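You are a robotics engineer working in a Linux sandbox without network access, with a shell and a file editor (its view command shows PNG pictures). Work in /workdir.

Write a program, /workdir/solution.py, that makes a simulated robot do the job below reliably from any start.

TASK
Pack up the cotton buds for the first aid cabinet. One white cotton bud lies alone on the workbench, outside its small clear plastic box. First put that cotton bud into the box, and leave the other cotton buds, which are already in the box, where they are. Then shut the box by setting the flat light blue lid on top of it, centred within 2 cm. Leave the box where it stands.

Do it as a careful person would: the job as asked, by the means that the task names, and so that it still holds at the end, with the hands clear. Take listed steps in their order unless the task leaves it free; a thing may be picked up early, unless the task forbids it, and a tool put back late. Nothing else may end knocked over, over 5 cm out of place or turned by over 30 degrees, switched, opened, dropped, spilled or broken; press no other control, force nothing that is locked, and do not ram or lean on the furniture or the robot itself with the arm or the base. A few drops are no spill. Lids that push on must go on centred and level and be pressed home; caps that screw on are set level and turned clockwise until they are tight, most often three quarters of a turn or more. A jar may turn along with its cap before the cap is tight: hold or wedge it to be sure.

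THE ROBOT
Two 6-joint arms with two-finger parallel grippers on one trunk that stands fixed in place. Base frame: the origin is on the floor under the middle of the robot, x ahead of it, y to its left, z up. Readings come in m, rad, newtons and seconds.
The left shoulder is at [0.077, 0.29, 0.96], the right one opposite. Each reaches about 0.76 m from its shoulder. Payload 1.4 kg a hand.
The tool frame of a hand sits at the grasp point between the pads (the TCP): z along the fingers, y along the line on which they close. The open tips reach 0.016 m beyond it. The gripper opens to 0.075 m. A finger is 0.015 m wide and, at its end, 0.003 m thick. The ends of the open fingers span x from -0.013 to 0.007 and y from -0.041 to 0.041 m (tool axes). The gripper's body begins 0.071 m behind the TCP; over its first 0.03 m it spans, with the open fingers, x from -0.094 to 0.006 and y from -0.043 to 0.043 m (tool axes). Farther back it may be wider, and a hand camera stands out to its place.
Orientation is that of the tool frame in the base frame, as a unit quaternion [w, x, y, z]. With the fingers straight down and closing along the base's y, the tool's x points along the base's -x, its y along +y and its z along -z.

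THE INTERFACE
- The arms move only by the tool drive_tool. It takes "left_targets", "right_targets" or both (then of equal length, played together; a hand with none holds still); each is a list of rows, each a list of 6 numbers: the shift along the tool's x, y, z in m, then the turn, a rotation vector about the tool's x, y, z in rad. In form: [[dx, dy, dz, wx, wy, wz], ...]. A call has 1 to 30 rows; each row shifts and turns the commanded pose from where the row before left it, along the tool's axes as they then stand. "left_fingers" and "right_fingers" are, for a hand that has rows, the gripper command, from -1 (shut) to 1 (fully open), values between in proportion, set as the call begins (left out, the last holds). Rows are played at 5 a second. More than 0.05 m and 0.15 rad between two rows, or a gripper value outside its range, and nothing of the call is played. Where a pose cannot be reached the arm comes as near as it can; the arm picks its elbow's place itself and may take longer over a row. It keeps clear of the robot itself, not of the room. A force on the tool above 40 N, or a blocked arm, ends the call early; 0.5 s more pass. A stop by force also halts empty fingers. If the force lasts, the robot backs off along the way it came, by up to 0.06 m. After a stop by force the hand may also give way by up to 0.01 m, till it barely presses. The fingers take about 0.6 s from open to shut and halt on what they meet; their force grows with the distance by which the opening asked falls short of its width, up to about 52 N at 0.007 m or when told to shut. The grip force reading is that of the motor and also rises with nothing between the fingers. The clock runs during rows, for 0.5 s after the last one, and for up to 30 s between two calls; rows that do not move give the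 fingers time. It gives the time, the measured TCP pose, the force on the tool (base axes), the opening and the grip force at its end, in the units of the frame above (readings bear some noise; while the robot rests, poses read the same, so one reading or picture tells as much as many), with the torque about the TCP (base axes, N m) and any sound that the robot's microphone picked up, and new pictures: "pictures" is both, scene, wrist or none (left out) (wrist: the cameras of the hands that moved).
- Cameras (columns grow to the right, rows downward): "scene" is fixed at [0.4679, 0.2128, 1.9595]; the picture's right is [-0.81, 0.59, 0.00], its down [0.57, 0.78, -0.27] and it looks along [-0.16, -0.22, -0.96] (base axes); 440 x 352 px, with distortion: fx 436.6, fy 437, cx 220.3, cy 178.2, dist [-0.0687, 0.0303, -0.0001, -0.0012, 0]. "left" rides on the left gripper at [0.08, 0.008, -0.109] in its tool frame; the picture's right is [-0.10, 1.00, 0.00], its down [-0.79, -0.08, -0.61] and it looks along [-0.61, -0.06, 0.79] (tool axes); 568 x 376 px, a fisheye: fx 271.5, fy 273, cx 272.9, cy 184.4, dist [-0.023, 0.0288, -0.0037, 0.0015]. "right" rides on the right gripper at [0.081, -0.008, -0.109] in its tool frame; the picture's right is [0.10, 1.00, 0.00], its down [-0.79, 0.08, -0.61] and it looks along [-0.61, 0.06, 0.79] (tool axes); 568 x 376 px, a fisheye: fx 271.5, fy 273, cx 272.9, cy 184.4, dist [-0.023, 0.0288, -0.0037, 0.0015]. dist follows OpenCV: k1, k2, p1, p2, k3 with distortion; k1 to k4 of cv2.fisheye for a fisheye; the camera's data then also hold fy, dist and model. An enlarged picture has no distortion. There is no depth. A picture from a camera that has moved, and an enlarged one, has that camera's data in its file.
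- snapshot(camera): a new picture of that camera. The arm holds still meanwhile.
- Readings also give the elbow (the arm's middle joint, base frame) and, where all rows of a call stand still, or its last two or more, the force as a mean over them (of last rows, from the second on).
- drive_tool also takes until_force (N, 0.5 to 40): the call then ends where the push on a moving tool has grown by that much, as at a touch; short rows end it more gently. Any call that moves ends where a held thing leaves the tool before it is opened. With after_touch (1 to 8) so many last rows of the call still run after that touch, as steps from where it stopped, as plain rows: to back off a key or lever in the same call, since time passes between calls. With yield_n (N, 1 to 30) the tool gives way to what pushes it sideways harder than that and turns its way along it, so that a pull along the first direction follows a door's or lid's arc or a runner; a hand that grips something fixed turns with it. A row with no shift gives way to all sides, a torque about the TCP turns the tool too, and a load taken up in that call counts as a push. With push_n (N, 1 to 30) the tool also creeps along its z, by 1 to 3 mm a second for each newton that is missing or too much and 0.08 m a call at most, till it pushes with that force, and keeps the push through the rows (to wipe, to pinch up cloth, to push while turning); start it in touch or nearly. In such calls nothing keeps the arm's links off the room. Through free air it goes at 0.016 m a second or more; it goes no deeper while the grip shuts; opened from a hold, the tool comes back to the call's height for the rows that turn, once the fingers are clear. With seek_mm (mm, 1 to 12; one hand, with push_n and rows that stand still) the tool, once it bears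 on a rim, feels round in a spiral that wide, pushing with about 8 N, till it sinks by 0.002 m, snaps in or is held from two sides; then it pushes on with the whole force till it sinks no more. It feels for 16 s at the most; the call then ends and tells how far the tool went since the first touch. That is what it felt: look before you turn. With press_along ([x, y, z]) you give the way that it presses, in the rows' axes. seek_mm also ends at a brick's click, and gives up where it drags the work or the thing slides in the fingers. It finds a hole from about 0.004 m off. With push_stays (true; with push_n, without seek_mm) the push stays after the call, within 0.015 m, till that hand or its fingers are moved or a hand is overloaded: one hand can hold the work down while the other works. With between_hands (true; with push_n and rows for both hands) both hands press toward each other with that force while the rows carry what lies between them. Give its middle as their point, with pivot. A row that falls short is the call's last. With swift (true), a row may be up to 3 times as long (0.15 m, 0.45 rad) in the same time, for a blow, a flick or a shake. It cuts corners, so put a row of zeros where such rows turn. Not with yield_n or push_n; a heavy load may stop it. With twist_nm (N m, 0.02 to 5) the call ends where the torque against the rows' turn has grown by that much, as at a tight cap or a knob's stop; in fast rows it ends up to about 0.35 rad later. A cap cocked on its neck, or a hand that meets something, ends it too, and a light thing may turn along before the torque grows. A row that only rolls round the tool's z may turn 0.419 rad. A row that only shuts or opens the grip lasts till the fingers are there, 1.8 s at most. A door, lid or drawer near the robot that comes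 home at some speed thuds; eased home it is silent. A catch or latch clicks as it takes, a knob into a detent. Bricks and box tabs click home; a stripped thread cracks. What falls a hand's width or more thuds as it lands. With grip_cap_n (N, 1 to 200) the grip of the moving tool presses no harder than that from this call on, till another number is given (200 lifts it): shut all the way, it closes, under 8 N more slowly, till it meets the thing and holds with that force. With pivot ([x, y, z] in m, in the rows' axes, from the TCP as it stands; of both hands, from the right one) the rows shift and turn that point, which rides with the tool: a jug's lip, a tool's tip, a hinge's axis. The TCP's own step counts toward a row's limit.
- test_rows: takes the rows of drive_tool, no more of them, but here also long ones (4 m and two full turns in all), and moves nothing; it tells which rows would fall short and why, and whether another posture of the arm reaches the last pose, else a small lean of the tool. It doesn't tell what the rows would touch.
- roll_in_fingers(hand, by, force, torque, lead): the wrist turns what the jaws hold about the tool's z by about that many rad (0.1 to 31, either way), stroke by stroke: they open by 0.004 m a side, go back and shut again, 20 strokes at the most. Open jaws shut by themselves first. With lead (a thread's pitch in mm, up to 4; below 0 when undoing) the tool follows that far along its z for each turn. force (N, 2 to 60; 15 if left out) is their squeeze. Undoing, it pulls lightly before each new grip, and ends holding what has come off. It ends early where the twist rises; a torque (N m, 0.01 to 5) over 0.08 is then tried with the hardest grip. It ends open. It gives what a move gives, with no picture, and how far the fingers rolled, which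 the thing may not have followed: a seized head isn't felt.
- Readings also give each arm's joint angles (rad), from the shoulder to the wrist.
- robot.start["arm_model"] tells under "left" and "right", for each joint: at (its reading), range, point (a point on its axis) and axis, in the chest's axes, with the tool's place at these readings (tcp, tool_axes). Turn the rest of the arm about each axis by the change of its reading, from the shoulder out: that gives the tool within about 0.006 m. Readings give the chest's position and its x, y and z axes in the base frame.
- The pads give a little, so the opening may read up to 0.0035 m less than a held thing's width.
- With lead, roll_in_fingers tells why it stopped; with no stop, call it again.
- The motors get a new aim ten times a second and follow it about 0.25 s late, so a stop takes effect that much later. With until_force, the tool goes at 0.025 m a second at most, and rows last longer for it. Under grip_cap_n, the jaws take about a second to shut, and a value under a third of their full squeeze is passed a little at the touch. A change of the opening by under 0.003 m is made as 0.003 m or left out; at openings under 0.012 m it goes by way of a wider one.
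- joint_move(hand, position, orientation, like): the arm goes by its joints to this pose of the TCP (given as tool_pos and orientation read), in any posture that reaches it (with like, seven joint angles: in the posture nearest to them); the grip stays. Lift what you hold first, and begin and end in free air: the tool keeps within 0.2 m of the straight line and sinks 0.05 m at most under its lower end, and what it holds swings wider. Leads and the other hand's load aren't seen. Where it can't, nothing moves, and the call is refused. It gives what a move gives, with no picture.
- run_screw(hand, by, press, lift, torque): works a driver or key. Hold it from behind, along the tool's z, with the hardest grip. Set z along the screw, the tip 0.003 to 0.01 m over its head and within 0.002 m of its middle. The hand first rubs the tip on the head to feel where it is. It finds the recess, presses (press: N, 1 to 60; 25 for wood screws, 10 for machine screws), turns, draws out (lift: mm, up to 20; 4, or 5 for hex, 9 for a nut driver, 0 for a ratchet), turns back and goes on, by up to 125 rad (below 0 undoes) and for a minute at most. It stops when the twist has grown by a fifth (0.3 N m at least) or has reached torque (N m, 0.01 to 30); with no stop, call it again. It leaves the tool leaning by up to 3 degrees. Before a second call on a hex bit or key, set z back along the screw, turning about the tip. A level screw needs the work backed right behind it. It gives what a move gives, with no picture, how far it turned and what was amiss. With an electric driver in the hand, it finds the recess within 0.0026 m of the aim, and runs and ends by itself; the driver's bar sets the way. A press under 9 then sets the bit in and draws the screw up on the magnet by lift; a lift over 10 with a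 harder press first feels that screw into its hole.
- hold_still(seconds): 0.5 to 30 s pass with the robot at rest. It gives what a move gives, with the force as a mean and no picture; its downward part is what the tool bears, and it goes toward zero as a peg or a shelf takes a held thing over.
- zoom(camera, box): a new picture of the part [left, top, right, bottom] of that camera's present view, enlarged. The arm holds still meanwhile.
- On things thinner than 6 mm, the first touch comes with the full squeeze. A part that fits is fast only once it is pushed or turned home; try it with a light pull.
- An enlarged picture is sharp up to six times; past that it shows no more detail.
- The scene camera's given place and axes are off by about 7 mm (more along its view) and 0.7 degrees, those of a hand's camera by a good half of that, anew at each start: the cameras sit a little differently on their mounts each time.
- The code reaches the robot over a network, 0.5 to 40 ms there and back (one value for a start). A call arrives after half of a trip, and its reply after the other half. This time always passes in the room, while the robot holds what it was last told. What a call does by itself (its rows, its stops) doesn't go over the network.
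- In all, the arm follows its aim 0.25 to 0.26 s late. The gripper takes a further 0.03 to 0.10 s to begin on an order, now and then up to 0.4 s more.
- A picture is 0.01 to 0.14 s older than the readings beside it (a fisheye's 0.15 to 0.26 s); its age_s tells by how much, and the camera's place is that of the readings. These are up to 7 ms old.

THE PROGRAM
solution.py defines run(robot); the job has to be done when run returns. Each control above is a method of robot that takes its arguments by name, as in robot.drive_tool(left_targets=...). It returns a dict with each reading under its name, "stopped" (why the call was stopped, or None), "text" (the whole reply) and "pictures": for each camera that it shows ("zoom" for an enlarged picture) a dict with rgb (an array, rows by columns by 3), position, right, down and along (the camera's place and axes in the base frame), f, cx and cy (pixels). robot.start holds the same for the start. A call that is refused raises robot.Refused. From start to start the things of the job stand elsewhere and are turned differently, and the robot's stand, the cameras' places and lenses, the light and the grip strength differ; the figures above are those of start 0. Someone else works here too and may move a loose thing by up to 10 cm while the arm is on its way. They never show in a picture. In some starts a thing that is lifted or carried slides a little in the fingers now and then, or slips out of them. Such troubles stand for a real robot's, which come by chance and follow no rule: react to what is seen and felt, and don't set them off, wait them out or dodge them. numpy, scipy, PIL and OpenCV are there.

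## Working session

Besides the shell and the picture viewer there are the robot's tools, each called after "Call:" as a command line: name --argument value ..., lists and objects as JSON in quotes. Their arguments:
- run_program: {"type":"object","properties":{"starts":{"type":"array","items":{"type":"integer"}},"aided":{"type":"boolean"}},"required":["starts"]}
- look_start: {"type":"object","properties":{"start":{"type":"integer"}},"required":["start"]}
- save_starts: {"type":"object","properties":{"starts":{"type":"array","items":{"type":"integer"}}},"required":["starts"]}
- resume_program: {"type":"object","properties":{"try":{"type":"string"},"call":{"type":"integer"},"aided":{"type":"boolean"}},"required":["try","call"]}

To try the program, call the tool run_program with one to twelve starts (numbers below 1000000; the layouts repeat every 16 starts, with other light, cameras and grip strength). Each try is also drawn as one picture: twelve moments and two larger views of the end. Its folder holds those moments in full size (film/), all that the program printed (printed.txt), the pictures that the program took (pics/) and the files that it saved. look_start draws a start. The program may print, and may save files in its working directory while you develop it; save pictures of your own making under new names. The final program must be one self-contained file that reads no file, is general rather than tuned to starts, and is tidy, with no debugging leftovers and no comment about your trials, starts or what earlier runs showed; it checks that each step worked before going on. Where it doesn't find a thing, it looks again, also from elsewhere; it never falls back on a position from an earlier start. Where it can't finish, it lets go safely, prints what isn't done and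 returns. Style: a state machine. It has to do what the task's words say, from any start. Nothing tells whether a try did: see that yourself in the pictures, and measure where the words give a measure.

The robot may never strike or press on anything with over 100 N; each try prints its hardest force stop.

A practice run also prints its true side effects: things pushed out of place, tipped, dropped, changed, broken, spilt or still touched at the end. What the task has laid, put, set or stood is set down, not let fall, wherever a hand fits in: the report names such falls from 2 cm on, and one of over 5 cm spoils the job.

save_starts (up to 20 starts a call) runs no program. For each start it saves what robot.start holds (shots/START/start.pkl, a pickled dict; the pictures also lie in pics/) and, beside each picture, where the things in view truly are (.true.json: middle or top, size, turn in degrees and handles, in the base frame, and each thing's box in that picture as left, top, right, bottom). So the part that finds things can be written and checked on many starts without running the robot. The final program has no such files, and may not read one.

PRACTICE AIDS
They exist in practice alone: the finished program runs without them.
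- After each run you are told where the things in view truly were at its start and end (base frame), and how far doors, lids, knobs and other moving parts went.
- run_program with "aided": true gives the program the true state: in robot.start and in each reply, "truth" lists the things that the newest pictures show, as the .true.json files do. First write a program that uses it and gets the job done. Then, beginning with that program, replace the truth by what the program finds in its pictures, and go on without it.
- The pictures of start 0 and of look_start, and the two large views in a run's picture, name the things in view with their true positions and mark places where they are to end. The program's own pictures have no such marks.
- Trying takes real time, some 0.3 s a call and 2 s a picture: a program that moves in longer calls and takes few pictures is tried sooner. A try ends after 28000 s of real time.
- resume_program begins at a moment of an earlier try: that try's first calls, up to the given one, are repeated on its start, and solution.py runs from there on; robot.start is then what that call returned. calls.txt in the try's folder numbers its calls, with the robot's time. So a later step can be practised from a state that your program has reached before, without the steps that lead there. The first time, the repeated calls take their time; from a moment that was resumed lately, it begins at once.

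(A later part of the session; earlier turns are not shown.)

```bash
cd /workdir; wc -l parts/*; cat dev/build.sh; cat parts/70_job*
```

```text
    7 parts/00_head.py
   12 parts/05_things.py
  154 parts/10_geometry.py
  150 parts/20_map.py
  277 parts/30_find.py
   54 parts/40_clutter.py
   81 parts/45_survey.py
  218 parts/50_arm.py
   74 parts/60_plan.py
  408 parts/70_job.py
 1435 total
#!/bin/bash
# usage: build.sh tail.py   -> solution.py = parts + tail + logging
cd /workdir
python - "$@" <<'PY'
import glob,sys
s='\n\n'.join(open(f).read().strip('\n')+'\n' for f in sorted(glob.glob('parts/*.py')))
for f in sys.argv[1:]: s+='\n\n'+open(f).read()
open('solution.py','w').write(s)
PY
# ---------------------------------------------------------------- the job

PARK = {"left": (0.27, 0.47, 1.0), "right": (0.27, -0.47, 1.0)}
LOOKOUTS = ((0.42, -0.08), (0.42, 0.14), (0.56, 0.03), (0.42, 0.34), (0.56, 0.24), (0.42, -0.28))
SEATED = BOX[2] + LID[2] - LID_SKIRT    # how high the top of the shut lid is
BUD_OPENING = 0.016
BUD_RELEASE = 0.007                     # how far above the floor the opening fingers just clear the other buds
MOST_TROUBLES = 12
MOST_SEATINGS = 3
MOST_PUSH = 0.010                       # how far the box may give way before the lid is just left lying on it
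RISE = 0.009                            # how much higher than its hooked corner the lid's next corners are held


class Job:
    """A state machine: each state is a method that returns the next one."""

    def __init__(self, robot):
        self.robot = robot
        self.arms = [Arm(robot, side) for side in PARK]
        self.parked = set()
        self.seen = self.clutter = None
        self.box = None           # where the box was last seen
        self.box_home = None      # where it stood when the lid first came
        self.doubted = None       # where it was expected when a hand camera missed it
        self.lid_home = None      # where the lid last lay on the bench
        self.others = 0           # how many buds the box holds without the lone one
        self.brought = False      # whether the lone bud has been over the box
        self.bud_in = False
        self.seatings = 0
        self.shut_at = None       # where the lid was left on the box
        self.tried = []           # the grips chosen for the thing in hand
        self.arm = None           # the arm at work
        self.origin = None        # where it took what it holds
        self.width = 0.0          # how wide that thing is
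        self.shape = None         # points on that thing
        self.held = None          # that thing, in the frame of the tips
        self.goal = None          # where that thing is to go
        self.corner = None        # the corner of the lid that goes onto the box first

    def run(self):
        state, troubles = self.survey, 0
        while state is not None:
            try:
                state = state()
            except (Trouble, self.robot.Refused) as trouble:
                print("Trouble:", trouble)
                troubles += 1
                state = self.recover if troubles < MOST_TROUBLES else self.give_up if troubles == MOST_TROUBLES else self.report

    # ---- states

    def survey(self):
        self.park()
        self.seen = Survey(self.robot, self.seen)
        if self.missing():
            return self.look_around
        return self.decide

    def look_around(self):
        """Looks for what the scene camera does not show with a hand camera, from one place after another."""
        seen = self.seen
        hints = [thing[:2, 3] for thing in (seen.box, self.box) if thing is not None]
        for spot in hints[:1] + list(LOOKOUTS):
            arm = self.look_at(spot)
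            if arm is None:
                continue
            view = arm.picture()
            if not arm.locate(view, seen.bench):
                continue
            if seen.lid is None:
                seen.seek_lid(view)
            if seen.height != seen.bench.height:
                return self.survey
            seen.seek_buds(view, spot, 0.16, arm.close_up)
            if not self.missing():
                break
        return self.decide

    def decide(self):
        seen = self.seen
        if seen.lid is None:
            raise Trouble("the lid is not to be seen")
        if not self.covered():
            if seen.box is None:
                raise Trouble("the box is not to be seen")
            self.box = seen.box
        self.clutter = Clutter(seen.bench, self.box, seen.lid)
        if self.covered():
            if self.shut_at is not None and apart(seen.lid, self.shut_at) < 0.005:
                return self.report
            self.shut_at = None
            return self.pick_lid
        self.shut_at = None
        if self.bud_counted_in() or (self.brought and not seen.loose):
            self.bud_in = True
            return self.pick_lid
        if not seen.loose:
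            raise Trouble("the lone cotton bud is not to be seen")
        self.bud_in, self.others = False, max(self.others, len(seen.boxed))
        return self.pick_bud

    def pick_bud(self):
        seen = self.seen
        bud = seen.loose[len(self.tried) % len(seen.loose)]
        place = raised(free_place(self.box, seen.boxed), BUD_RELEASE)
        depth = BUD[2] / 2 - TOUCH
        arm, bud, self.goal, grip = choose_grip(self.arms, self.clutter, bud, place, depth, [0], BUD_OPENING, self.tried)
        bud = self.bud_near(self.approach(arm, bud @ grip), bud)
        arm.move(raised(bud @ grip, 0.025), pace=0.015, opening=BUD_OPENING)
        bud = self.bud_near(arm.look(seen.bench), bud)
        arm.settle(raised(bud @ grip, 0.012), 0.002, 0.003)
        for push in (0.003, 0.005, 0.007):
            arm.glide(raised(bud @ grip, -push), free=False)
            view = arm.look(seen.bench)
            if arm.pose[2, 3] < (bud @ grip)[2, 3] + 0.0005:
                break
        bud, match = fit_white(view, bud, *BUD_HALF, 4, 2)
        if match < 0.7 or abs(apply(np.linalg.inv(arm.pose), bud[:3, 3])[1]) > 0.006:
            raise Trouble("the cotton bud is not between the fingers")
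        self.origin, self.width, self.shape = raised(arm.pose, 0.003), 0.0, BUD_AXIS[::12]
        along = apply(np.linalg.inv(bud), arm.pose[:3, 3])[0]
        arm.grip(0, grip_cap_n=20)
        self.held = np.linalg.inv(pose(position=(along, 0, 0)) @ grip)
        arm.glide(self.at_height(arm.pose, CARRY))
        self.check_bud(arm.look(seen.bench))
        return self.carry_bud

    def carry_bud(self):
        """Brings the bud in over a long side of the box, where it could not catch on the rim if it fell."""
        arm = self.arm
        above = self.at_height(self.hand_for(self.goal), CARRY)
        sides = [nudged(above, np.r_[self.box[:3, 1] * side * (BOX[1] / 2 + 0.02), 0, 0, 0]) for side in (-1, 1)]
        load, body = apply(self.held, self.shape), hand_body(0)
        self.carry(min(sides, key=lambda hand: self.clutter.risk([hand], body) + self.clutter.overhang([hand], load)))
        self.brought = True
        arm.move(above, pace=0.01)
        return self.lay_bud

    def lay_bud(self):
        arm, seen = self.arm, self.seen
        self.check_box(arm.look(seen.bench))
        for _ in range(5):
            arm.settle(self.at_height(self.hand_for(self.goal), BOX[2] + 0.007), 0.001, 0.002)
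            self.check_bud(arm.look(seen.bench), sure=False)
            if arm.is_at(self.at_height(self.hand_for(self.goal), BOX[2] + 0.007), 0.0015, 0.003):
                break
        arm.settle(raised(self.hand_for(self.goal), 0.006), 0.0012, 0.003)
        self.check_bud(arm.look(seen.bench), sure=False)
        arm.settle(self.hand_for(self.goal), 0.0015, 0.0015)
        self.check_bud(arm.look(seen.bench))
        bud = arm.pose @ self.held
        if not in_box(bud, self.box) or bud[2, 3] > self.goal[2, 3] + 0.005:
            raise Trouble("the cotton bud does not go down into the box")
        arm.grip(0.015)
        self.origin, self.tried, self.bud_in = None, [], True
        return self.survey

    def pick_lid(self):
        """Takes the lid for the box. If it lies badly on the box, it is laid aside first."""
        seen = self.seen
        aside = self.covered() and self.lid_home is not None
        place = self.lid_home if aside else raised(self.box, SEATED)
        depth, slides = LID[2] - 0.002, np.arange(-0.032, 0.033, 0.008)
        arm, lid, self.goal, grip = choose_grip(self.arms, self.clutter, seen.lid, place, depth, slides, FULL_OPENING, self.tried)
        lid = self.lid_near(self.approach(arm, lid @ grip), lid, 0.005, (12, 6, 3))
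        if self.is_seated(lid):
            self.shut_at = lid
            return self.survey
        arm.move(raised(lid @ grip, 0.025), pace=0.015)
        lid = self.lid_near(arm.look(seen.bench), lid, 0.005, (8, 4, 3))
        arm.settle(raised(lid @ grip, 0.012), 0.0015, 0.003)
        for _ in range(3):
            arm.glide(raised(lid @ grip, -0.001), free=False)
            if arm.pose[2, 3] < (lid @ grip)[2, 3] + 0.001:
                break
        self.origin, self.width, self.shape = arm.pose, LID[1], LID_TOP - (0, 0, LID[2])
        arm.grip(0, grip_cap_n=25)
        self.held = np.linalg.inv(arm.pose) @ lid
        self.held[1, 3] = 0
        self.check_lid(arm.look(seen.bench))
        arm.glide(self.at_height(arm.pose, CARRY))
        self.check_lid(arm.look(seen.bench))
        if aside:
            self.origin = self.hand_for(self.goal)
            return self.recover
        if tilt_of(lid) < 0.05:
            self.lid_home = lid
        return self.carry_lid

    def carry_lid(self):
        self.carry(self.hand_for(self.goal))
        return self.hook_lid

    def hook_lid(self):
        """Tips the lid and lowers the skirt of one corner outside the box."""
        arm, bench = self.arm, self.seen.bench
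        view = arm.look(bench)
        self.check_lid(view)
        self.check_box(view, apply(arm.pose @ self.held, LID_BLOCK))

        def hand(corner, depth):
            return self.hand_for(hooked(self.goal, corner, 0.0025, depth, RISE))

        self.corner = max(((-1, -1), (-1, 1)), key=lambda corner: arm.chain.slack([arm.aim(hand(corner, 0))]))
        for depth, sideways, upwards in ((-0.005, 0.0015, 0.0025), (0.0035, 0.002, 0.0015)):
            for _ in range(4):
                arm.settle(hand(self.corner, depth), sideways, upwards)
                self.check_lid(arm.look(bench))
                if arm.is_at(hand(self.corner, depth), sideways + 0.0005, upwards + 0.0005):
                    break
        return self.shut_lid

    def shut_lid(self):
        """Draws the hooked corner snug and lowers the rest. The light box gives way, so the lid never goes back."""
        arm = self.arm
        farthest = np.full(2, -0.0008)

        def draw(depth, rise):
            arm.glide(self.hand_for(hooked(self.goal, self.corner, farthest - 0.0009, depth, rise)), free=False)
            self.check_lid(arm.look(self.seen.bench))
            lid, low = np.linalg.inv(self.goal) @ arm.pose @ self.held, low_corner(self.corner)
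            outside = (apply(lid, low) - low)[:2] * self.corner
            np.minimum(farthest, outside, out=farthest)
            return np.all(outside < farthest + 0.0006), apply(lid, LID_CORNERS)[:, 2].max()

        self.seatings += 1
        self.box_home = self.box if self.box_home is None else self.box_home
        for _ in range(2):
            for _ in range(3):
                snug, _ = draw(0.004, RISE)
                if snug:
                    break
            for depth in (0.006, 0.008):
                _, proud = draw(depth, 0)
                if proud < 0.0035:
                    return self.release_lid
            if apart(arm.pose @ self.held, self.box_home) > MOST_PUSH:
                self.seatings = MOST_SEATINGS
                break
        if self.seatings < MOST_SEATINGS:
            raise Trouble("the lid does not go down over the box")
        return self.release_lid

    def release_lid(self):
        arm = self.arm
        lid = arm.pose @ self.held
        arm.grip(FULL_OPENING)
        self.origin = None
        arm.move(raised(arm.pose, 0.03), pace=0.01)
        lid = self.lid_near(arm.look(self.seen.bench), lid, 0.005, (12, 6, 3))
        if not self.is_seated(lid) and self.seatings < MOST_SEATINGS:
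            raise Trouble("the lid does not sit right on the box")
        self.shut_at = lid
        return self.survey

    def recover(self):
        self.put_back()
        return self.survey

    def give_up(self):
        self.put_back()
        self.park()
        return self.report

    def report(self):
        if not self.bud_in:
            print("Not done: the lone cotton bud is not in the box.")
        if self.shut_at is None:
            print("Not done: the lid does not shut the box.")
        elif not self.is_seated(self.shut_at):
            print("Not quite done: the lid lies on the box, but its skirt is not down all round.")
        elif self.bud_in:
            print("Done: the cotton bud is in the box and the lid is on.")

    # ---- what the states share

    def covered(self):
        """Whether the lid lies or leans on the box."""
        if self.box is None or self.seen.lid is None:
            return False
        return inset(apply(self.seen.lid, LID_TOP), self.box, BOX).max() > 0.003

    def bud_counted_in(self):
        """Whether the box holds one bud more, and either it was laid there or none lies about."""
        return 0 < self.others < len(self.seen.boxed) and (self.bud_in or not self.seen.loose)

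    def missing(self):
        """Whether something that the next step needs has not been seen."""
        seen = self.seen
        if seen.lid is None or self.covered():
            return seen.lid is None
        return not self.bud_counted_in() and (not seen.loose or seen.row < FULL_ROW - BUD[1])

    def is_seated(self, lid):
        return abs(lid[2, 3] - self.seen.height - SEATED) < 0.0015 and tilt_of(lid) < 0.03

    def hand_for(self, place):
        """Where the hand has to be for the held thing to be at that place."""
        return place @ np.linalg.inv(self.held)

    def at_height(self, hand, height):
        return raised(hand, self.seen.height + height - hand[2, 3])

    def park(self, but=None):
        for arm in self.arms:
            if arm is but or arm.side in self.parked:
                continue
            goal = nudged(pose(hand_rotation(0, 0.3), PARK[arm.side]), arm.offset)
            if self.clutter is not None and arm.pose[2, 3] < self.seen.height + TALLEST:
                self.withdraw(arm)
                arm.move(*choose_way(arm, self.clutter, goal), pace=0.04)
            else:
                arm.move(goal, pace=0.04)
            arm.rest_at(goal)
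            self.parked.add(arm.side)

    def withdraw(self, arm):
        clear = self.at_height(arm.pose, max(arm.pose[2, 3] - self.seen.height, CARRY + 0.01))
        for back in (0.025, 0.05, 0.08):
            away = self.at_height(stood_off(clear, back), max(clear[2, 3] - self.seen.height, 0.09))
            if arm.chain.slack([arm.aim(away)]) > 0.15:
                break
        arm.move(clear, away, pace=0.015)

    def carry(self, hand):
        """Carries the held thing to above where the hand would set it down."""
        way = choose_way(self.arm, self.clutter, self.at_height(hand, CARRY), apply(self.held, self.shape))
        self.arm.move(*way, pace=0.02)

    def put_back(self):
        """Sets down what the arm may hold where it took it."""
        origin, self.origin = self.origin, None
        if origin is None:
            return
        arm = self.arm
        if abs(arm.opening - self.width) < 0.01:
            arm.move(self.at_height(arm.pose, CARRY), pace=0.01)
            self.carry(origin)
            arm.locate(arm.picture(), self.seen.bench)
            arm.settle(raised(origin, 0.012), 0.002, 0.003)
            arm.glide(origin, free=False)
        arm.grip(arm.opening + 0.016)

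    def look_at(self, spot):
        """Brings a hand camera over that spot, high above all things. Returns its arm, or None if none reaches."""
        height = self.seen.height + TALLEST + 0.02
        for arm, lean in itertools.product(sorted(self.arms, key=lambda arm: -spot[1] * PARK[arm.side][1]), (20, 30)):
            way = unit(np.subtract(spot, arm.chain.points[0, :2]))
            hand = pose(hand_rotation(np.arctan2(way[1], way[0]), np.radians(lean)), (*(spot - 0.06 * way), height))
            if arm.chain.slack(straight(arm.reading, arm.aim(hand), 0.05, 0.3)) > 0.2:
                self.park(but=arm)
                self.parked.discard(arm.side)
                arm.move(hand, pace=0.04, opening=FULL_OPENING)
                return arm
        return None

    def approach(self, arm, pick):
        """Brings the open hand to where it sees the thing, and returns that view."""
        self.park(but=arm)
        self.parked.discard(arm.side)
        self.arm = arm
        arm.move(*choose_way(arm, self.clutter, stood_off(pick)), pace=0.04, opening=FULL_OPENING)
        for lower in (0.01, 0.02, 0.03):
            if arm.mount is not None or arm.find_tips():
                break
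            arm.look(self.seen.bench)
            arm.move(raised(stood_off(pick), -lower))
        return arm.look(self.seen.bench)

    def bud_near(self, view, bud):
        bud, match = fit_bud(view, bud, 8, 4)
        if match < 0.75:
            raise Trouble("the cotton bud is no longer where it was")
        return bud

    def lid_near(self, view, lid, spread, reaches):
        lid, sides = fit_lid(view, lid, (spread,) * 3 + (10 * spread,) * 3, reaches)
        if np.sort(sides)[1] < 0.3 or sides.mean() < 0.45:
            raise Trouble("the lid is not where it should be")
        return lid

    def check_bud(self, view, sure=True):
        """Sees how the bud sits in the fingers. In front of other buds it shows poorly."""
        expected = self.arm.pose @ self.held
        bud, match = fit_white(view, expected, *BUD_HALF, 10, 1)
        if self.arm.opening < 0.0008:
            raise Trouble("the cotton bud is not in the fingers")
        if match > 0.8:
            self.held = np.linalg.inv(self.arm.pose) @ bud
        elif sure and (match < 0.45 or apart(bud, expected) > 0.004):
            raise Trouble("the cotton bud has shifted in the fingers")

    def check_lid(self, view):
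        if abs(self.arm.opening - LID[1]) > 0.005:
            raise Trouble("the lid is not in the fingers")
        self.held = np.linalg.inv(self.arm.pose) @ self.lid_near(view, self.arm.pose @ self.held, 0.005, (16, 6, 3))

    def check_box(self, view, cover=None):
        """A box that was missed before and then found unmoved is merely hard to see from here."""
        if self.doubted is not None and apart(self.doubted, self.box) < 0.003:
            return
        if not box_stands(view, self.seen.boxed, cover):
            self.doubted = self.box
            raise Trouble("the box is no longer where it was")


def run(robot):
    Job(robot).run()
```

```bash
cd /workdir; cat parts/00_head* parts/05_things* parts/50_arm*
```

```text
import itertools

import cv2
import numpy as np
from scipy import ndimage, optimize
from scipy.spatial.transform import Rotation

# The things of the job: length, width, height (m).
BUD = (0.074, 0.0046, 0.0046)
BOX = (0.086, 0.056, 0.022)
LID = (0.090, 0.060, 0.0072)
BOX_FLOOR = 0.002
BOX_WALL = 0.0015
LID_SKIRT = 0.006
FULL_ROW = BOX[1] - 2 * (BOX_WALL + BUD[1])    # between the outer buds of a row that fills the box

# Tints in plain light: log(red / green), log(green / blue).
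WOOD_TINT = (0.23, 0.78)
LID_TINT = (-0.10, -0.02)
# ---------------------------------------------------------------- the arms

TIPS = pose(position=(0.007, 0, 0.0145))    # the lowest corner of leaning fingers, in the tool frame
TIPS_WIDER = 0.00325                        # how much farther apart the tips' middles are than the pads
FULL_OPENING = 0.075
FRICTION = np.array([4, 14, 8, 7, 5, 4]) * 1e-3    # how far each joint trails its command (rad)


class Trouble(Exception):
    """A step did not go as it should."""


def tips_reading(reply, side):
    w, x, y, z = reply[side + "_orientation"]
    return pose(Rotation.from_quat([x, y, z, w]).as_matrix(), reply[side + "_tool_pos"]) @ TIPS


def straight(start, goal, shift, swing):
    """Poses from start to goal in equal steps no longer than the given ones."""
    step = difference(goal, start)
    count = int(max(np.linalg.norm(step[:3]) / shift, np.linalg.norm(step[3:]) / swing)) + 1
    return [nudged(start, step * (index + 1) / count) for index in range(count)]


class Chain:
    """The kinematics of an arm, from its joint angles to its finger tips."""

    def __init__(self, start, side):
        model = start["arm_model"][side]
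        limits = np.array(model["range"])
        moving = limits[:, 1] > limits[:, 0]
        chest = pose(np.transpose(start["chest axes"]), start["chest position"])
        self.limits = limits[moving]
        self.home = np.array(model["at"])[moving]
        self.points = apply(chest, model["point"])[moving]
        self.axes = unit(np.array(model["axis"])[moving] @ chest[:3, :3].T)
        self.tips = tips_reading(start, side)

    def forward(self, angles):
        """The pose of the tips and its Jacobian."""
        frame, axes, points = np.eye(4), [], []
        for rotation, axis, point in zip(turn(self.axes * (angles - self.home)[:, None]), self.axes, self.points):
            axes.append(frame[:3, :3] @ axis)
            points.append(apply(frame, point))
            frame = frame @ pose(rotation, point - rotation @ point)
        tips = frame @ self.tips
        return tips, np.hstack([np.cross(axes, tips[:3, 3] - np.array(points)), axes]).T

    def inverse(self, goal, angles=None):
        """Joint angles for a pose of the tips, or None if it is out of reach."""
        angles = self.home if angles is None else angles
        for _ in range(30):
            tips, jacobian = self.forward(angles)
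            error = difference(goal, tips)
            if np.abs(error).max() < 1e-5:
                return angles
            step = np.linalg.solve(jacobian.T @ jacobian + 1e-6 * np.eye(6), jacobian.T @ error)
            angles = np.clip(angles + step * min(1, 0.4 / np.abs(step).max()), *self.limits.T)
        return None

    def slack(self, poses):
        """How far the joints stay from their limits along these poses (rad); 0 if one is out of reach."""
        angles, least = None, np.inf
        for goal in poses:
            angles = self.inverse(goal, angles)
            if angles is None:
                return 0.0
            room = np.minimum(angles - self.limits[:, 0], self.limits[:, 1] - angles)
            room[2] = min(0.75 * (angles[2] - self.limits[2, 0]), 0.5 * (self.limits[2, 1] - angles[2]))
            least = min(least, room.min())
        return least


def finger_tips(view, hand, opening):
    """Where the tips of the open fingers lie in the camera's frame, judged by their outline, or None."""
    grey = view.rgb.mean(axis=-1)
    corners = []
    for side in (-1, 1):
        left, top = (view.pixels(apply(hand, [-0.003, side * (opening + TIPS_WIDER) / 2, 0])) - (40, 50)).astype(int)
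        patch = grey[max(top, 0):top + 100, max(left, 0):left + 80]
        if patch.shape != (100, 80):
            return None
        patch = cv2.resize(patch, None, fx=4, fy=4, interpolation=cv2.INTER_CUBIC)
        labels, _ = ndimage.label(patch < np.percentile(patch, (3, 70)).mean())
        finger = labels == np.bincount(labels[-1], labels[-1] > 0).argmax()
        row = finger.any(axis=1).argmax()
        if not 8 < row < 340 or not 12 < finger[row + 30].sum() < 100:
            return None
        corners.append([left + (np.flatnonzero(finger[row + 30]).mean() + 0.5) / 4 - 0.5, top + row / 4 - 0.5])
    rays = view.rays(corners) @ hand[:3, :3]
    rays /= rays[:, 2:]
    middle = view.pose[:3, 3] + hand[:3, :3] @ rays.mean(axis=0) * (opening + TIPS_WIDER) / (rays[1, 1] - rays[0, 1])
    if abs(rays[1, 0] - rays[0, 0]) > 0.025 or np.linalg.norm(middle - hand[:3, 3]) > 0.015:
        return None
    return np.linalg.inv(view.pose) @ pose(hand[:3, :3], middle)


class Arm:
    """One arm with its camera. All poses are those of the finger tips."""

    def __init__(self, robot, side):
        self.robot, self.side = robot, side
        self.chain = Chain(robot.start, side)
        self.read(robot.start)
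        self.command = self.reading
        self.offset = np.zeros(6)    # from the reading to the pose on the map
        self.mount = None            # the tips in the camera's frame
        self.leads = np.array([-FRICTION, FRICTION])

    def read(self, reply):
        self.reading = tips_reading(reply, self.side)
        self.opening = reply[self.side + "_grip_width"]
        self.angles = list(reply[self.side + "_joint angles"])

    @property
    def pose(self):
        return nudged(self.reading, self.offset)

    def aim(self, goal):
        """What the arm must read to be at that pose on the map."""
        return nudged(goal, -self.offset)

    def play(self, commands, opening=None, **options):
        rows = []
        for command in commands:
            step = TIPS @ np.linalg.inv(self.command) @ command @ np.linalg.inv(TIPS)
            rows.append([*step[:3, 3].tolist(), *turn_vector(step[:3, :3]).tolist()])
            self.command = command
        if opening is not None:
            options[self.side + "_fingers"] = float(np.clip(2 * opening / FULL_OPENING - 1, -1, 1))
        for first in range(0, len(rows), 30):
            reply = self.robot.drive_tool(**{self.side + "_targets": rows[first:first + 30]}, **options)
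            self.read(reply)
            if reply["stopped"] or "out of reach" in reply["text"]:
                self.command = self.reading
                raise Trouble(f"the {self.side} arm stopped short: {reply['stopped'] or 'out of reach'}")

    def move(self, *goals, pace=0.025, **options):
        commands = [self.command]
        for goal in goals:
            commands += straight(commands[-1], self.aim(goal), pace, min(5 * pace, 0.12))
        self.play(commands[1:] + commands[-1:], **options)

    def rest_at(self, goal):
        """Names a pose outright, in free air, so that the command is known exactly again."""
        tool = self.aim(goal) @ np.linalg.inv(TIPS)
        x, y, z, w = Rotation.from_matrix(tool[:3, :3]).as_quat().tolist()
        self.read(self.robot.joint_move(hand=self.side, position=tool[:3, 3].tolist(), orientation=[w, x, y, z], like=self.angles))
        self.command = self.aim(goal)

    def grip(self, opening, **options):
        self.play([self.command] * 7, opening, **options)

    def glide(self, goal, free=True):
        """A short straight move in which each joint's command leads by what its friction holds it back.

        In free air, what is still missing at the end improves the leads."""
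        way = [self.chain.inverse(self.reading)]
        for step in straight(self.reading, self.aim(goal), 0.006, 0.03):
            way.append(None if way[-1] is None else self.chain.inverse(step, way[-1]))
        if way[-1] is None:
            raise Trouble(f"the {self.side} arm cannot reach its goal")
        travel = way[-1] - way[0]
        moving, which = np.abs(travel) > 0.001, ((travel > 0).astype(int), np.arange(6))
        commands = [self.chain.forward(angles + self.leads[which] * moving)[0] for angles in way[1:] + 2 * way[-1:]]
        self.play(straight(self.command, commands[0], 0.03, 0.1) + commands[1:] + [self.aim(goal)])
        reached = self.chain.inverse(self.reading, way[-1])
        if free and reached is not None:
            self.leads[which] += 0.5 * np.clip(way[-1] - reached, -FRICTION, FRICTION) * moving

    def is_at(self, goal, sideways, upwards):
        error = difference(goal, self.pose)
        return np.hypot(*error[:2]) < sideways and abs(error[2]) < upwards and np.linalg.norm(error[3:]) < 0.014

    def settle(self, goal, sideways, upwards):
        """Glides to the goal till the tips are within so much of it."""
        for _ in range(6):
            if not self.is_at(goal, sideways, upwards):
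                self.glide(goal)

    def picture(self):
        """The hand camera's view, placed by the readings and the known offset."""
        self.play([self.command], pictures="none")
        view = View(self.robot.snapshot(camera=self.side)["pictures"][self.side])
        self.nominal = np.linalg.inv(view.pose) @ self.reading
        view.pose = self.pose @ np.linalg.inv(self.nominal if self.mount is None else self.mount)
        return view

    def close_up(self, view, points, margin=6):
        """An enlarged picture of these points, from where the view was taken."""
        picture = self.robot.zoom(camera=self.side, box=frame_around(view, points, margin))["pictures"]["zoom"]
        close = View(picture, view.gains)
        close.pose = view.pose @ self.nominal @ np.linalg.inv(self.reading) @ close.pose
        return close

    def find_tips(self):
        """With the fingers open over a light ground, learns where they are for the camera."""
        view = self.picture()
        hand = view.pose @ self.nominal
        tips = apply(hand, [[0, -0.055, 0], [0, 0.055, 0]])
        close = self.close_up(view, tips)
        found = finger_tips(close, hand, self.opening)
        if found is not None:
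            self.mount = np.linalg.inv(view.pose) @ close.pose @ found
        return found is not None

    def locate(self, view, bench):
        """Places a fresh view on the map by the grain of the wood, and corrects the arm's offset. Tells if it could."""
        placed = bench.place(view)
        if placed:
            self.offset = difference(view.pose @ (self.nominal if self.mount is None else self.mount), self.reading)
        return placed

    def look(self, bench):
        view = self.picture()
        if not self.locate(view, bench):
            raise Trouble(f"the {self.side} hand cannot tell where it is")
        return view
```

```bash
cd /workdir; cat parts/60_plan* parts/10_geometry*; cat dev/tail_dev.py
```

```text
# ---------------------------------------------------------------- choosing grips and ways

CARRY = 0.04    # how high above the bench top things are carried
TOUCH = 0.0013  # how high the tips are above the bench top when the pads touch it


def stood_off(hand, back=0.025, up=0.08):
    """The hand above and behind that pose, from where its camera sees what it is to grip."""
    return pose(hand[:3, :3], hand[:3, 3] + unit(hand[:3, 0] * (1, 1, 0)) * back + (0, 0, up))


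def choose_grip(arms, clutter, thing, goal, depth, slides, opening, tried):
    """The arm, the grip in the thing's frame and the turn of thing and goal that best suit reach and room.

    The choice is added to those tried; one that keeps coming back makes way for another."""
    body, table = hand_body(opening), clutter.points[0, 0, 2]
    options = []
    for start, end, lean, slide in itertools.product((thing, thing @ HALF_TURN), (goal, goal @ HALF_TURN), range(10, 55, 5), slides):
        grip = pose(hand_rotation(0, np.radians(lean)), (slide, 0, -depth))
        pick, place = start @ grip, end @ grip
        leans = np.degrees(np.arcsin([-pick[2, 0], -place[2, 0]]))
        if leans.max() < 37:
            risk = sum(clutter.risk([hand, raised(hand, 0.02), stood_off(hand)], body) for hand in (pick, place))
            options.append((risk + 12 * abs(slide) + 0.02 * abs(lean - 25), start, end, grip))
    best, least = None, np.inf
    for (cost, start, end, grip), arm in itertools.product(sorted(options, key=lambda option: option[0]), arms):
        if cost >= least:
            break
        pick, place = start @ grip, end @ grip
        above = [pose(hand[:3, :3], (*hand[:2, 3], table + CARRY + 0.01)) for hand in (pick, place)]
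        poses = [stood_off(pick), pick] + straight(*above, 0.08, 0.5) + [place, stood_off(place)]
        slack = arm.chain.slack([arm.aim(hand) for hand in poses])
        repeats = sum(other is arm and np.linalg.norm(difference(hand, place)[3:]) < 0.13 for other, hand in tried)
        cost += 6 * max(0, 0.75 - slack) + 0.3 * (arm.mount is None) + 0.5 * max(0, repeats - 1)
        if slack > 0.2 and cost < least:
            best, least = (arm, start, end, grip), cost
    if best is None:
        raise Trouble("neither arm reaches both the thing and its place")
    tried.append((best[0], best[2] @ best[3]))
    return best


def choose_way(arm, clutter, goal, load=None):
    """Poses that lead the arm to the goal clear of other things, and keep a load low and over the bench."""
    body = hand_body(arm.opening) if load is None else np.vstack([hand_body(arm.opening), load])
    whole = difference(goal, arm.pose)
    aside = (-0.1, -0.05, 0, 0.05, 0.1)
    options = []
    for x, y, z, share in itertools.product(aside, aside, (0, 0.05), (0, 0.5, 1)):
        via = nudged(arm.pose, np.r_[whole[:3] / 2 + (x, y, z), whole[3:] * share])
        poses = straight(arm.pose, via, 0.02, 0.2) + straight(via, goal, 0.02, 0.2)
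        length = np.linalg.norm(np.diff([arm.pose[:3, 3], via[:3, 3], goal[:3, 3]], axis=0), axis=1).sum()
        cost = length + 0.02 * abs(share - 0.5) + 0.04 * len(poses) * clutter.risk(poses, body)
        if load is not None:
            cost += 6 * z + clutter.overhang(poses, load)
        options.append((cost, via, poses))
    for _, via, poses in sorted(options, key=lambda option: option[0]):
        if arm.chain.slack([arm.aim(hand) for hand in poses[::2] + [goal]]) > 0.12:
            return via, goal
    raise Trouble(f"the {arm.side} arm finds no way")


def low_corner(corner):
    """A corner of the skirt's lower edge, in the frame of the lid."""
    return np.array([*corner, -2]) * LID / 2


def hooked(seat, corner, outside, depth, rise):
    """The lid tipped towards one corner, whose skirt is so far outside its seat and so deep below the box's rim.

    The corners next to that one are higher by rise."""
    low = low_corner(corner)
    tip = turn([-corner[1] * rise / LID[1], corner[0] * rise / LID[0], 0])
    return seat @ pose(tip, low + (*(outside * np.array(corner)), LID_SKIRT - depth)) @ pose(position=-low)
# ---------------------------------------------------------------- geometry

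SQUARE = np.array([[1, 1, 0], [-1, 1, 0], [-1, -1, 0], [1, -1, 0]]) / 2
HALF_TURN = np.diag([-1.0, -1.0, 1.0, 1.0])


def pose(rotation=np.eye(3), position=(0, 0, 0)):
    matrix = np.eye(4)
    matrix[:3, :3] = rotation
    matrix[:3, 3] = position
    return matrix


def turn(vector):
    return Rotation.from_rotvec(vector).as_matrix()


def turn_vector(rotation):
    return Rotation.from_matrix(rotation).as_rotvec()


def flat_pose(x, y, z, yaw):
    return pose(turn([0, 0, yaw]), (x, y, z))


def yaw_of(matrix):
    return np.arctan2(matrix[1, 0], matrix[0, 0])


def tilt_of(matrix):
    return np.arccos(np.clip(matrix[2, 2], -1, 1))


def apply(matrix, points):
    return np.asarray(points) @ matrix[:3, :3].T + matrix[:3, 3]


def nudged(matrix, step):
    """The pose shifted by step[:3] and turned about its own origin by step[3:]."""
    return pose(turn(step[3:]) @ matrix[:3, :3], matrix[:3, 3] + step[:3])


def difference(goal, matrix):
    """The step that nudges matrix to goal."""
    return np.r_[goal[:3, 3] - matrix[:3, 3], turn_vector(goal[:3, :3] @ matrix[:3, :3].T)]


def apart(one, other):
    """The level distance between two poses."""
    return np.linalg.norm((one - other)[:2, 3])


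def raised(matrix, height):
    return pose(matrix[:3, :3], matrix[:3, 3] + [0, 0, height])


def hand_rotation(heading, lean):
    """Fingers down and leaning towards heading, closing on a level line across it."""
    return turn([0, 0, heading]) @ turn([0, -lean, 0]) @ np.diag([-1.0, 1.0, -1.0])


def level_grid(middle, reach, cell):
    """Points on the level of middle, as far as reach to each side; rows run along x."""
    xs, ys = (np.arange(-far, far + cell / 2, cell) for far in np.broadcast_to(reach, 2))
    return np.stack(np.broadcast_arrays(xs[:, None], ys[None, :], 0.0), axis=-1) + middle


def unit(vectors):
    return vectors / np.linalg.norm(vectors, axis=-1, keepdims=True)


def blur(image, sigma):
    return cv2.GaussianBlur(np.asarray(image, np.float32), (0, 0), sigma)


def disc(radius):
    return cv2.getStructuringElement(cv2.MORPH_ELLIPSE, (2 * radius + 1, 2 * radius + 1))


def sample(image, pixels, border=cv2.BORDER_CONSTANT):
    """Image values at sub-pixel places, given as an array of rows by columns by 2."""
    return cv2.remap(image, pixels.astype(np.float32), None, cv2.INTER_LINEAR, borderMode=border)


def chroma(rgb):
    light = np.log(np.asarray(rgb, np.float32) + 8)
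    return np.stack([light[..., 0] - light[..., 1], light[..., 1] - light[..., 2]], axis=-1)


def white_balance(colours):
    """Gains that give the commonest warm colour, the bench top's, the tint of wood in plain light."""
    tint = chroma(colours)
    warm = (tint[:, 1] > 0.4) & (tint[:, 0] > 0) & (colours[:, 1] > 45)
    if warm.sum() < 50:
        return np.ones(3, np.float32)
    cast = np.median(tint[warm], axis=0) - WOOD_TINT
    return np.exp([-cast[0], 0, cast[1]]).astype(np.float32)


class View:
    """A picture with its lens and the pose of its camera. Its colours are balanced by what lies below the camera."""

    def __init__(self, picture, gains=None):
        rgb = np.asarray(picture["rgb"], np.float32)
        self.size = np.array(rgb.shape[1::-1])
        axes = np.stack([picture["right"], picture["down"], picture["along"]], axis=1)
        self.pose = pose(Rotation.from_matrix(axes).as_matrix(), picture["position"])
        self.focal = np.array([picture["f"], picture.get("fy", picture["f"])])
        self.centre = np.array([picture["cx"], picture["cy"]]) - 0.5
        self.fisheye = picture.get("model") == "fisheye"
        self.dist = np.array(picture.get("dist", np.zeros(5)), float)
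        if gains is None:
            grid = np.stack(np.meshgrid(*(np.arange(0, length, 3) for length in self.size)), axis=-1)
            gains = white_balance(blur(rgb, 1.0)[::3, ::3][self.rays(grid)[..., 2] < -0.57])
        self.gains, self.rgb = gains, (rgb + 8) * gains - 8

    @property
    def eye(self):
        return self.pose[:3, 3]

    def pixels(self, points):
        x, y, z = np.moveaxis((np.asarray(points) - self.eye) @ self.pose[:3, :3], -1, 0)
        k = self.dist
        if self.fisheye:
            radius = np.hypot(x, y) + 1e-12
            angle = np.arctan2(radius, z)
            a2 = angle * angle
            gain = angle * (1 + a2 * (k[0] + a2 * (k[1] + a2 * (k[2] + a2 * k[3])))) / radius
            u, v = x * gain, y * gain
        else:
            x, y = x / np.maximum(z, 1e-3), y / np.maximum(z, 1e-3)
            r2 = x * x + y * y
            gain = 1 + r2 * (k[0] + r2 * (k[1] + r2 * k[4]))
            u = x * gain + 2 * k[2] * x * y + k[3] * (r2 + 2 * x * x)
            v = y * gain + 2 * k[3] * x * y + k[2] * (r2 + 2 * y * y)
        return np.stack([u, v], axis=-1) * self.focal + self.centre

    def rays(self, pixels):
        pixels = np.asarray(pixels, float)
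        lens = np.array([[self.focal[0], 0, self.centre[0]], [0, self.focal[1], self.centre[1]], [0, 0, 1]])
        undistort = cv2.fisheye.undistortPoints if self.fisheye else cv2.undistortPoints
        flat = undistort(pixels.reshape(-1, 1, 2), lens, self.dist).reshape(pixels.shape)
        return unit(np.concatenate([flat, np.ones_like(flat[..., :1])], axis=-1)) @ self.pose[:3, :3].T

    def inside(self, pixels, margin=2):
        return np.all((pixels >= margin) & (pixels <= self.size - 1 - margin), axis=-1)


def frame_around(view, points, margin):
    """The box of a picture that holds these points."""
    pixels = view.pixels(points)
    low = np.clip(pixels.min(axis=0) - margin, 0, view.size - 20)
    high = np.clip(pixels.max(axis=0) + margin, low + 20, view.size)
    return [int(value) for value in (*low, *high)]

# ---- development logging only
import pickle as _pickle, traceback as _tb, time as _time
np.set_printoptions(precision=2,suppress=True,linewidth=200)
_out=None;_log=[];_now=[0,0]
def _fmt(d): return np.round(np.r_[d[:3]*1000,np.degrees(d[3:])],2)
def _p(T): return None if T is None else _fmt(np.r_[T[:3,3],turn_vector(T[:3,:3])])
def _say(*a): print('[%d %.0fs]'%tuple(_now),*a,file=_out,flush=True)
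def _note(tag,data): _log.append(("note",{"tag":tag},data))
class _Logged:
    def __init__(s, robot):
        s._r = robot; s.start = robot.start; s.Refused = robot.Refused; _log.append(("start", {}, robot.start))
    def __getattr__(s, name):
        def call(**kw):
            _now[0]+=1
            r = getattr(s._r, name)(**kw); _log.append((name, kw, r)); _now[1]=r.get('time',_now[1])
            if r.get('stopped') or 'out of reach' in r['text']: _say('STOPPED',r['stopped'])
            for k in r:
                if 'sound' in k or 'heard' in k: _say('SOUND',r[k])
            return r
        return call
def _wrap(cls,name,after=None,before=None):
    f=getattr(cls,name) if cls else globals()[name]
    def g(*a,**k):
        b=before(*a,**k) if before else None
        r=f(*a,**k)
        if after: after(r,b,*a,**k)
        return r
    g.__name__=name
    setattr(cls,name,g) if cls else globals().__setitem__(name,g)
for _n in 'survey look_around decide pick_bud carry_bud lay_bud pick_lid carry_lid hook_lid shut_lid release_lid recover give_up report'.split():
    if hasattr(Job,_n): _wrap(Job,_n,before=lambda s,_n=_n:_say('==',_n))
_wrap(Job,'decide',before=lambda s:_say('  h',s.seen.height,'lid',_p(s.seen.lid),'box',_p(s.seen.box),'row %.1f'%(s.seen.row*1e3),'boxed',[round(float(apply(np.linalg.inv(s.seen.box),b[:3,3])[1])*1e3,1) for b in s.seen.boxed],'loose',[_p(b) for b in s.seen.loose]))
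_match=[0]
_wrap(BenchMap,'refine',lambda r,b,*a:_match.__setitem__(0,r))
_wrap(Arm,'locate',lambda _,b,s,r,bench,**k:(_say('  look %.2f'%_match[0],'off',_fmt(s.offset),'d',_fmt(s.offset-b),'z %.1f'%((s.pose[2,3]-bench.height)*1e3),'w',s.opening),_note('view',(r.pose,r.gains,s.pose))),lambda s,*a,**k:s.offset.copy())
_wrap(Arm,'find_tips',lambda r,b,s:_say('  tips',r,_fmt(difference(s.mount,s.nominal)) if r else ''))
_wrap(Arm,'glide',lambda r,b,s,goal,**k:(_say('  glide',_fmt(difference(goal,b[0])),'err',_fmt(difference(s.pose,goal))),_note('glide',(s.side,b[1],s.aim(goal),s.reading,b[2],k))),lambda s,*a,**k:(s.pose,s.reading,s.leads.copy()))
_wrap(None,'choose_grip',lambda r,b,*a:_say('  grip',r[0].side,'yaw %.0f -> %.0f'%(np.degrees(yaw_of(r[1])),np.degrees(yaw_of(r[2]))),'lean %.0f slide %.0f'%(np.degrees(np.arcsin(-r[3][2,0])),r[3][0,3]*1e3),'cpu %.1f'%(_time.process_time()-b)),lambda *a:_time.process_time())
_wrap(None,'choose_way',lambda r,b,arm,c,goal,load=None:_say('  way',_fmt(difference(r[0],nudged(arm.pose,difference(goal,arm.pose)/2)))))
_wrap(None,'fit_white',lambda r,b,v,f,p,sh,al,ac:ac and (al!=2 or ac!=1) and _say('  white %.2f'%r[1],len(p),_fmt(np.r_[(np.linalg.inv(f)@r[0])[:3,3],0,0,yaw_of(np.linalg.inv(f)@r[0])])[[0,1,5]]))
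_wrap(None,'fit_lid',lambda r,b,v,l,*a:_say('  lid',_p(r[0]),'d',_fmt(difference(r[0],l)),r[1]))
_wrap(Job,'check_lid',lambda r,b,s,v:_say('  lid-goal',_p(np.linalg.inv(s.goal)@s.arm.pose@s.held)))
def _truth(name):
    for n,k,r in reversed(_log):
        if n=='snapshot' and 'truth' in r:
            t=r['truth'];t=t if isinstance(t,list) else t['things']
            return [x for x in t if x['name']==name]
    return []
def _rel(s,name):
    me=((s.arm.pose@s.held)[:3,3]-s.box[:3,3])*1e3-(0,0,LID[2]*500*('lid' in name))
    b,t=_truth('cotton bud box'),_truth(name)
    if b and t:
        t=max(t,key=lambda x:x['centre'][2]);tr=(np.array(t['centre'])-[*b[0]['centre'][:2],0.78])*1e3
        if np.abs(me[:2]).max()<20: _say('  REL',name[-3:],'me',me,'true',tr,'bias',me-tr,'tilt',t['tilt'],'box',b[0]['centre'],b[0]['yaw'],b[0]['tilt'])
_wrap(Job,'check_lid',lambda r,b,s,v:_rel(s,'cotton bud box lid'))
_wrap(Job,'check_bud',lambda r,b,s,v,**k:_rel(s,'cotton bud'))
_wrap(None,'fit_rim',lambda r,b,v,box,reach:(_say('  rim',_p(np.linalg.inv(box)@r)[[0,1,5]],_p(r)[[0,1,5]]),_note('rim',(dict(v.__dict__),box,reach))))
_wrap(None,'box_stands',lambda r,b,*a:_say('  stands',r))
_wrap(Trouble,'__init__',before=lambda s,*a:_say('TROUBLE',*a))
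_run = run
def run(robot):
    global _out
    _out=open('out.txt','w')
    try: _run(_Logged(robot))
    finally: _pickle.dump(_log, open("log.pkl", "wb"))
```

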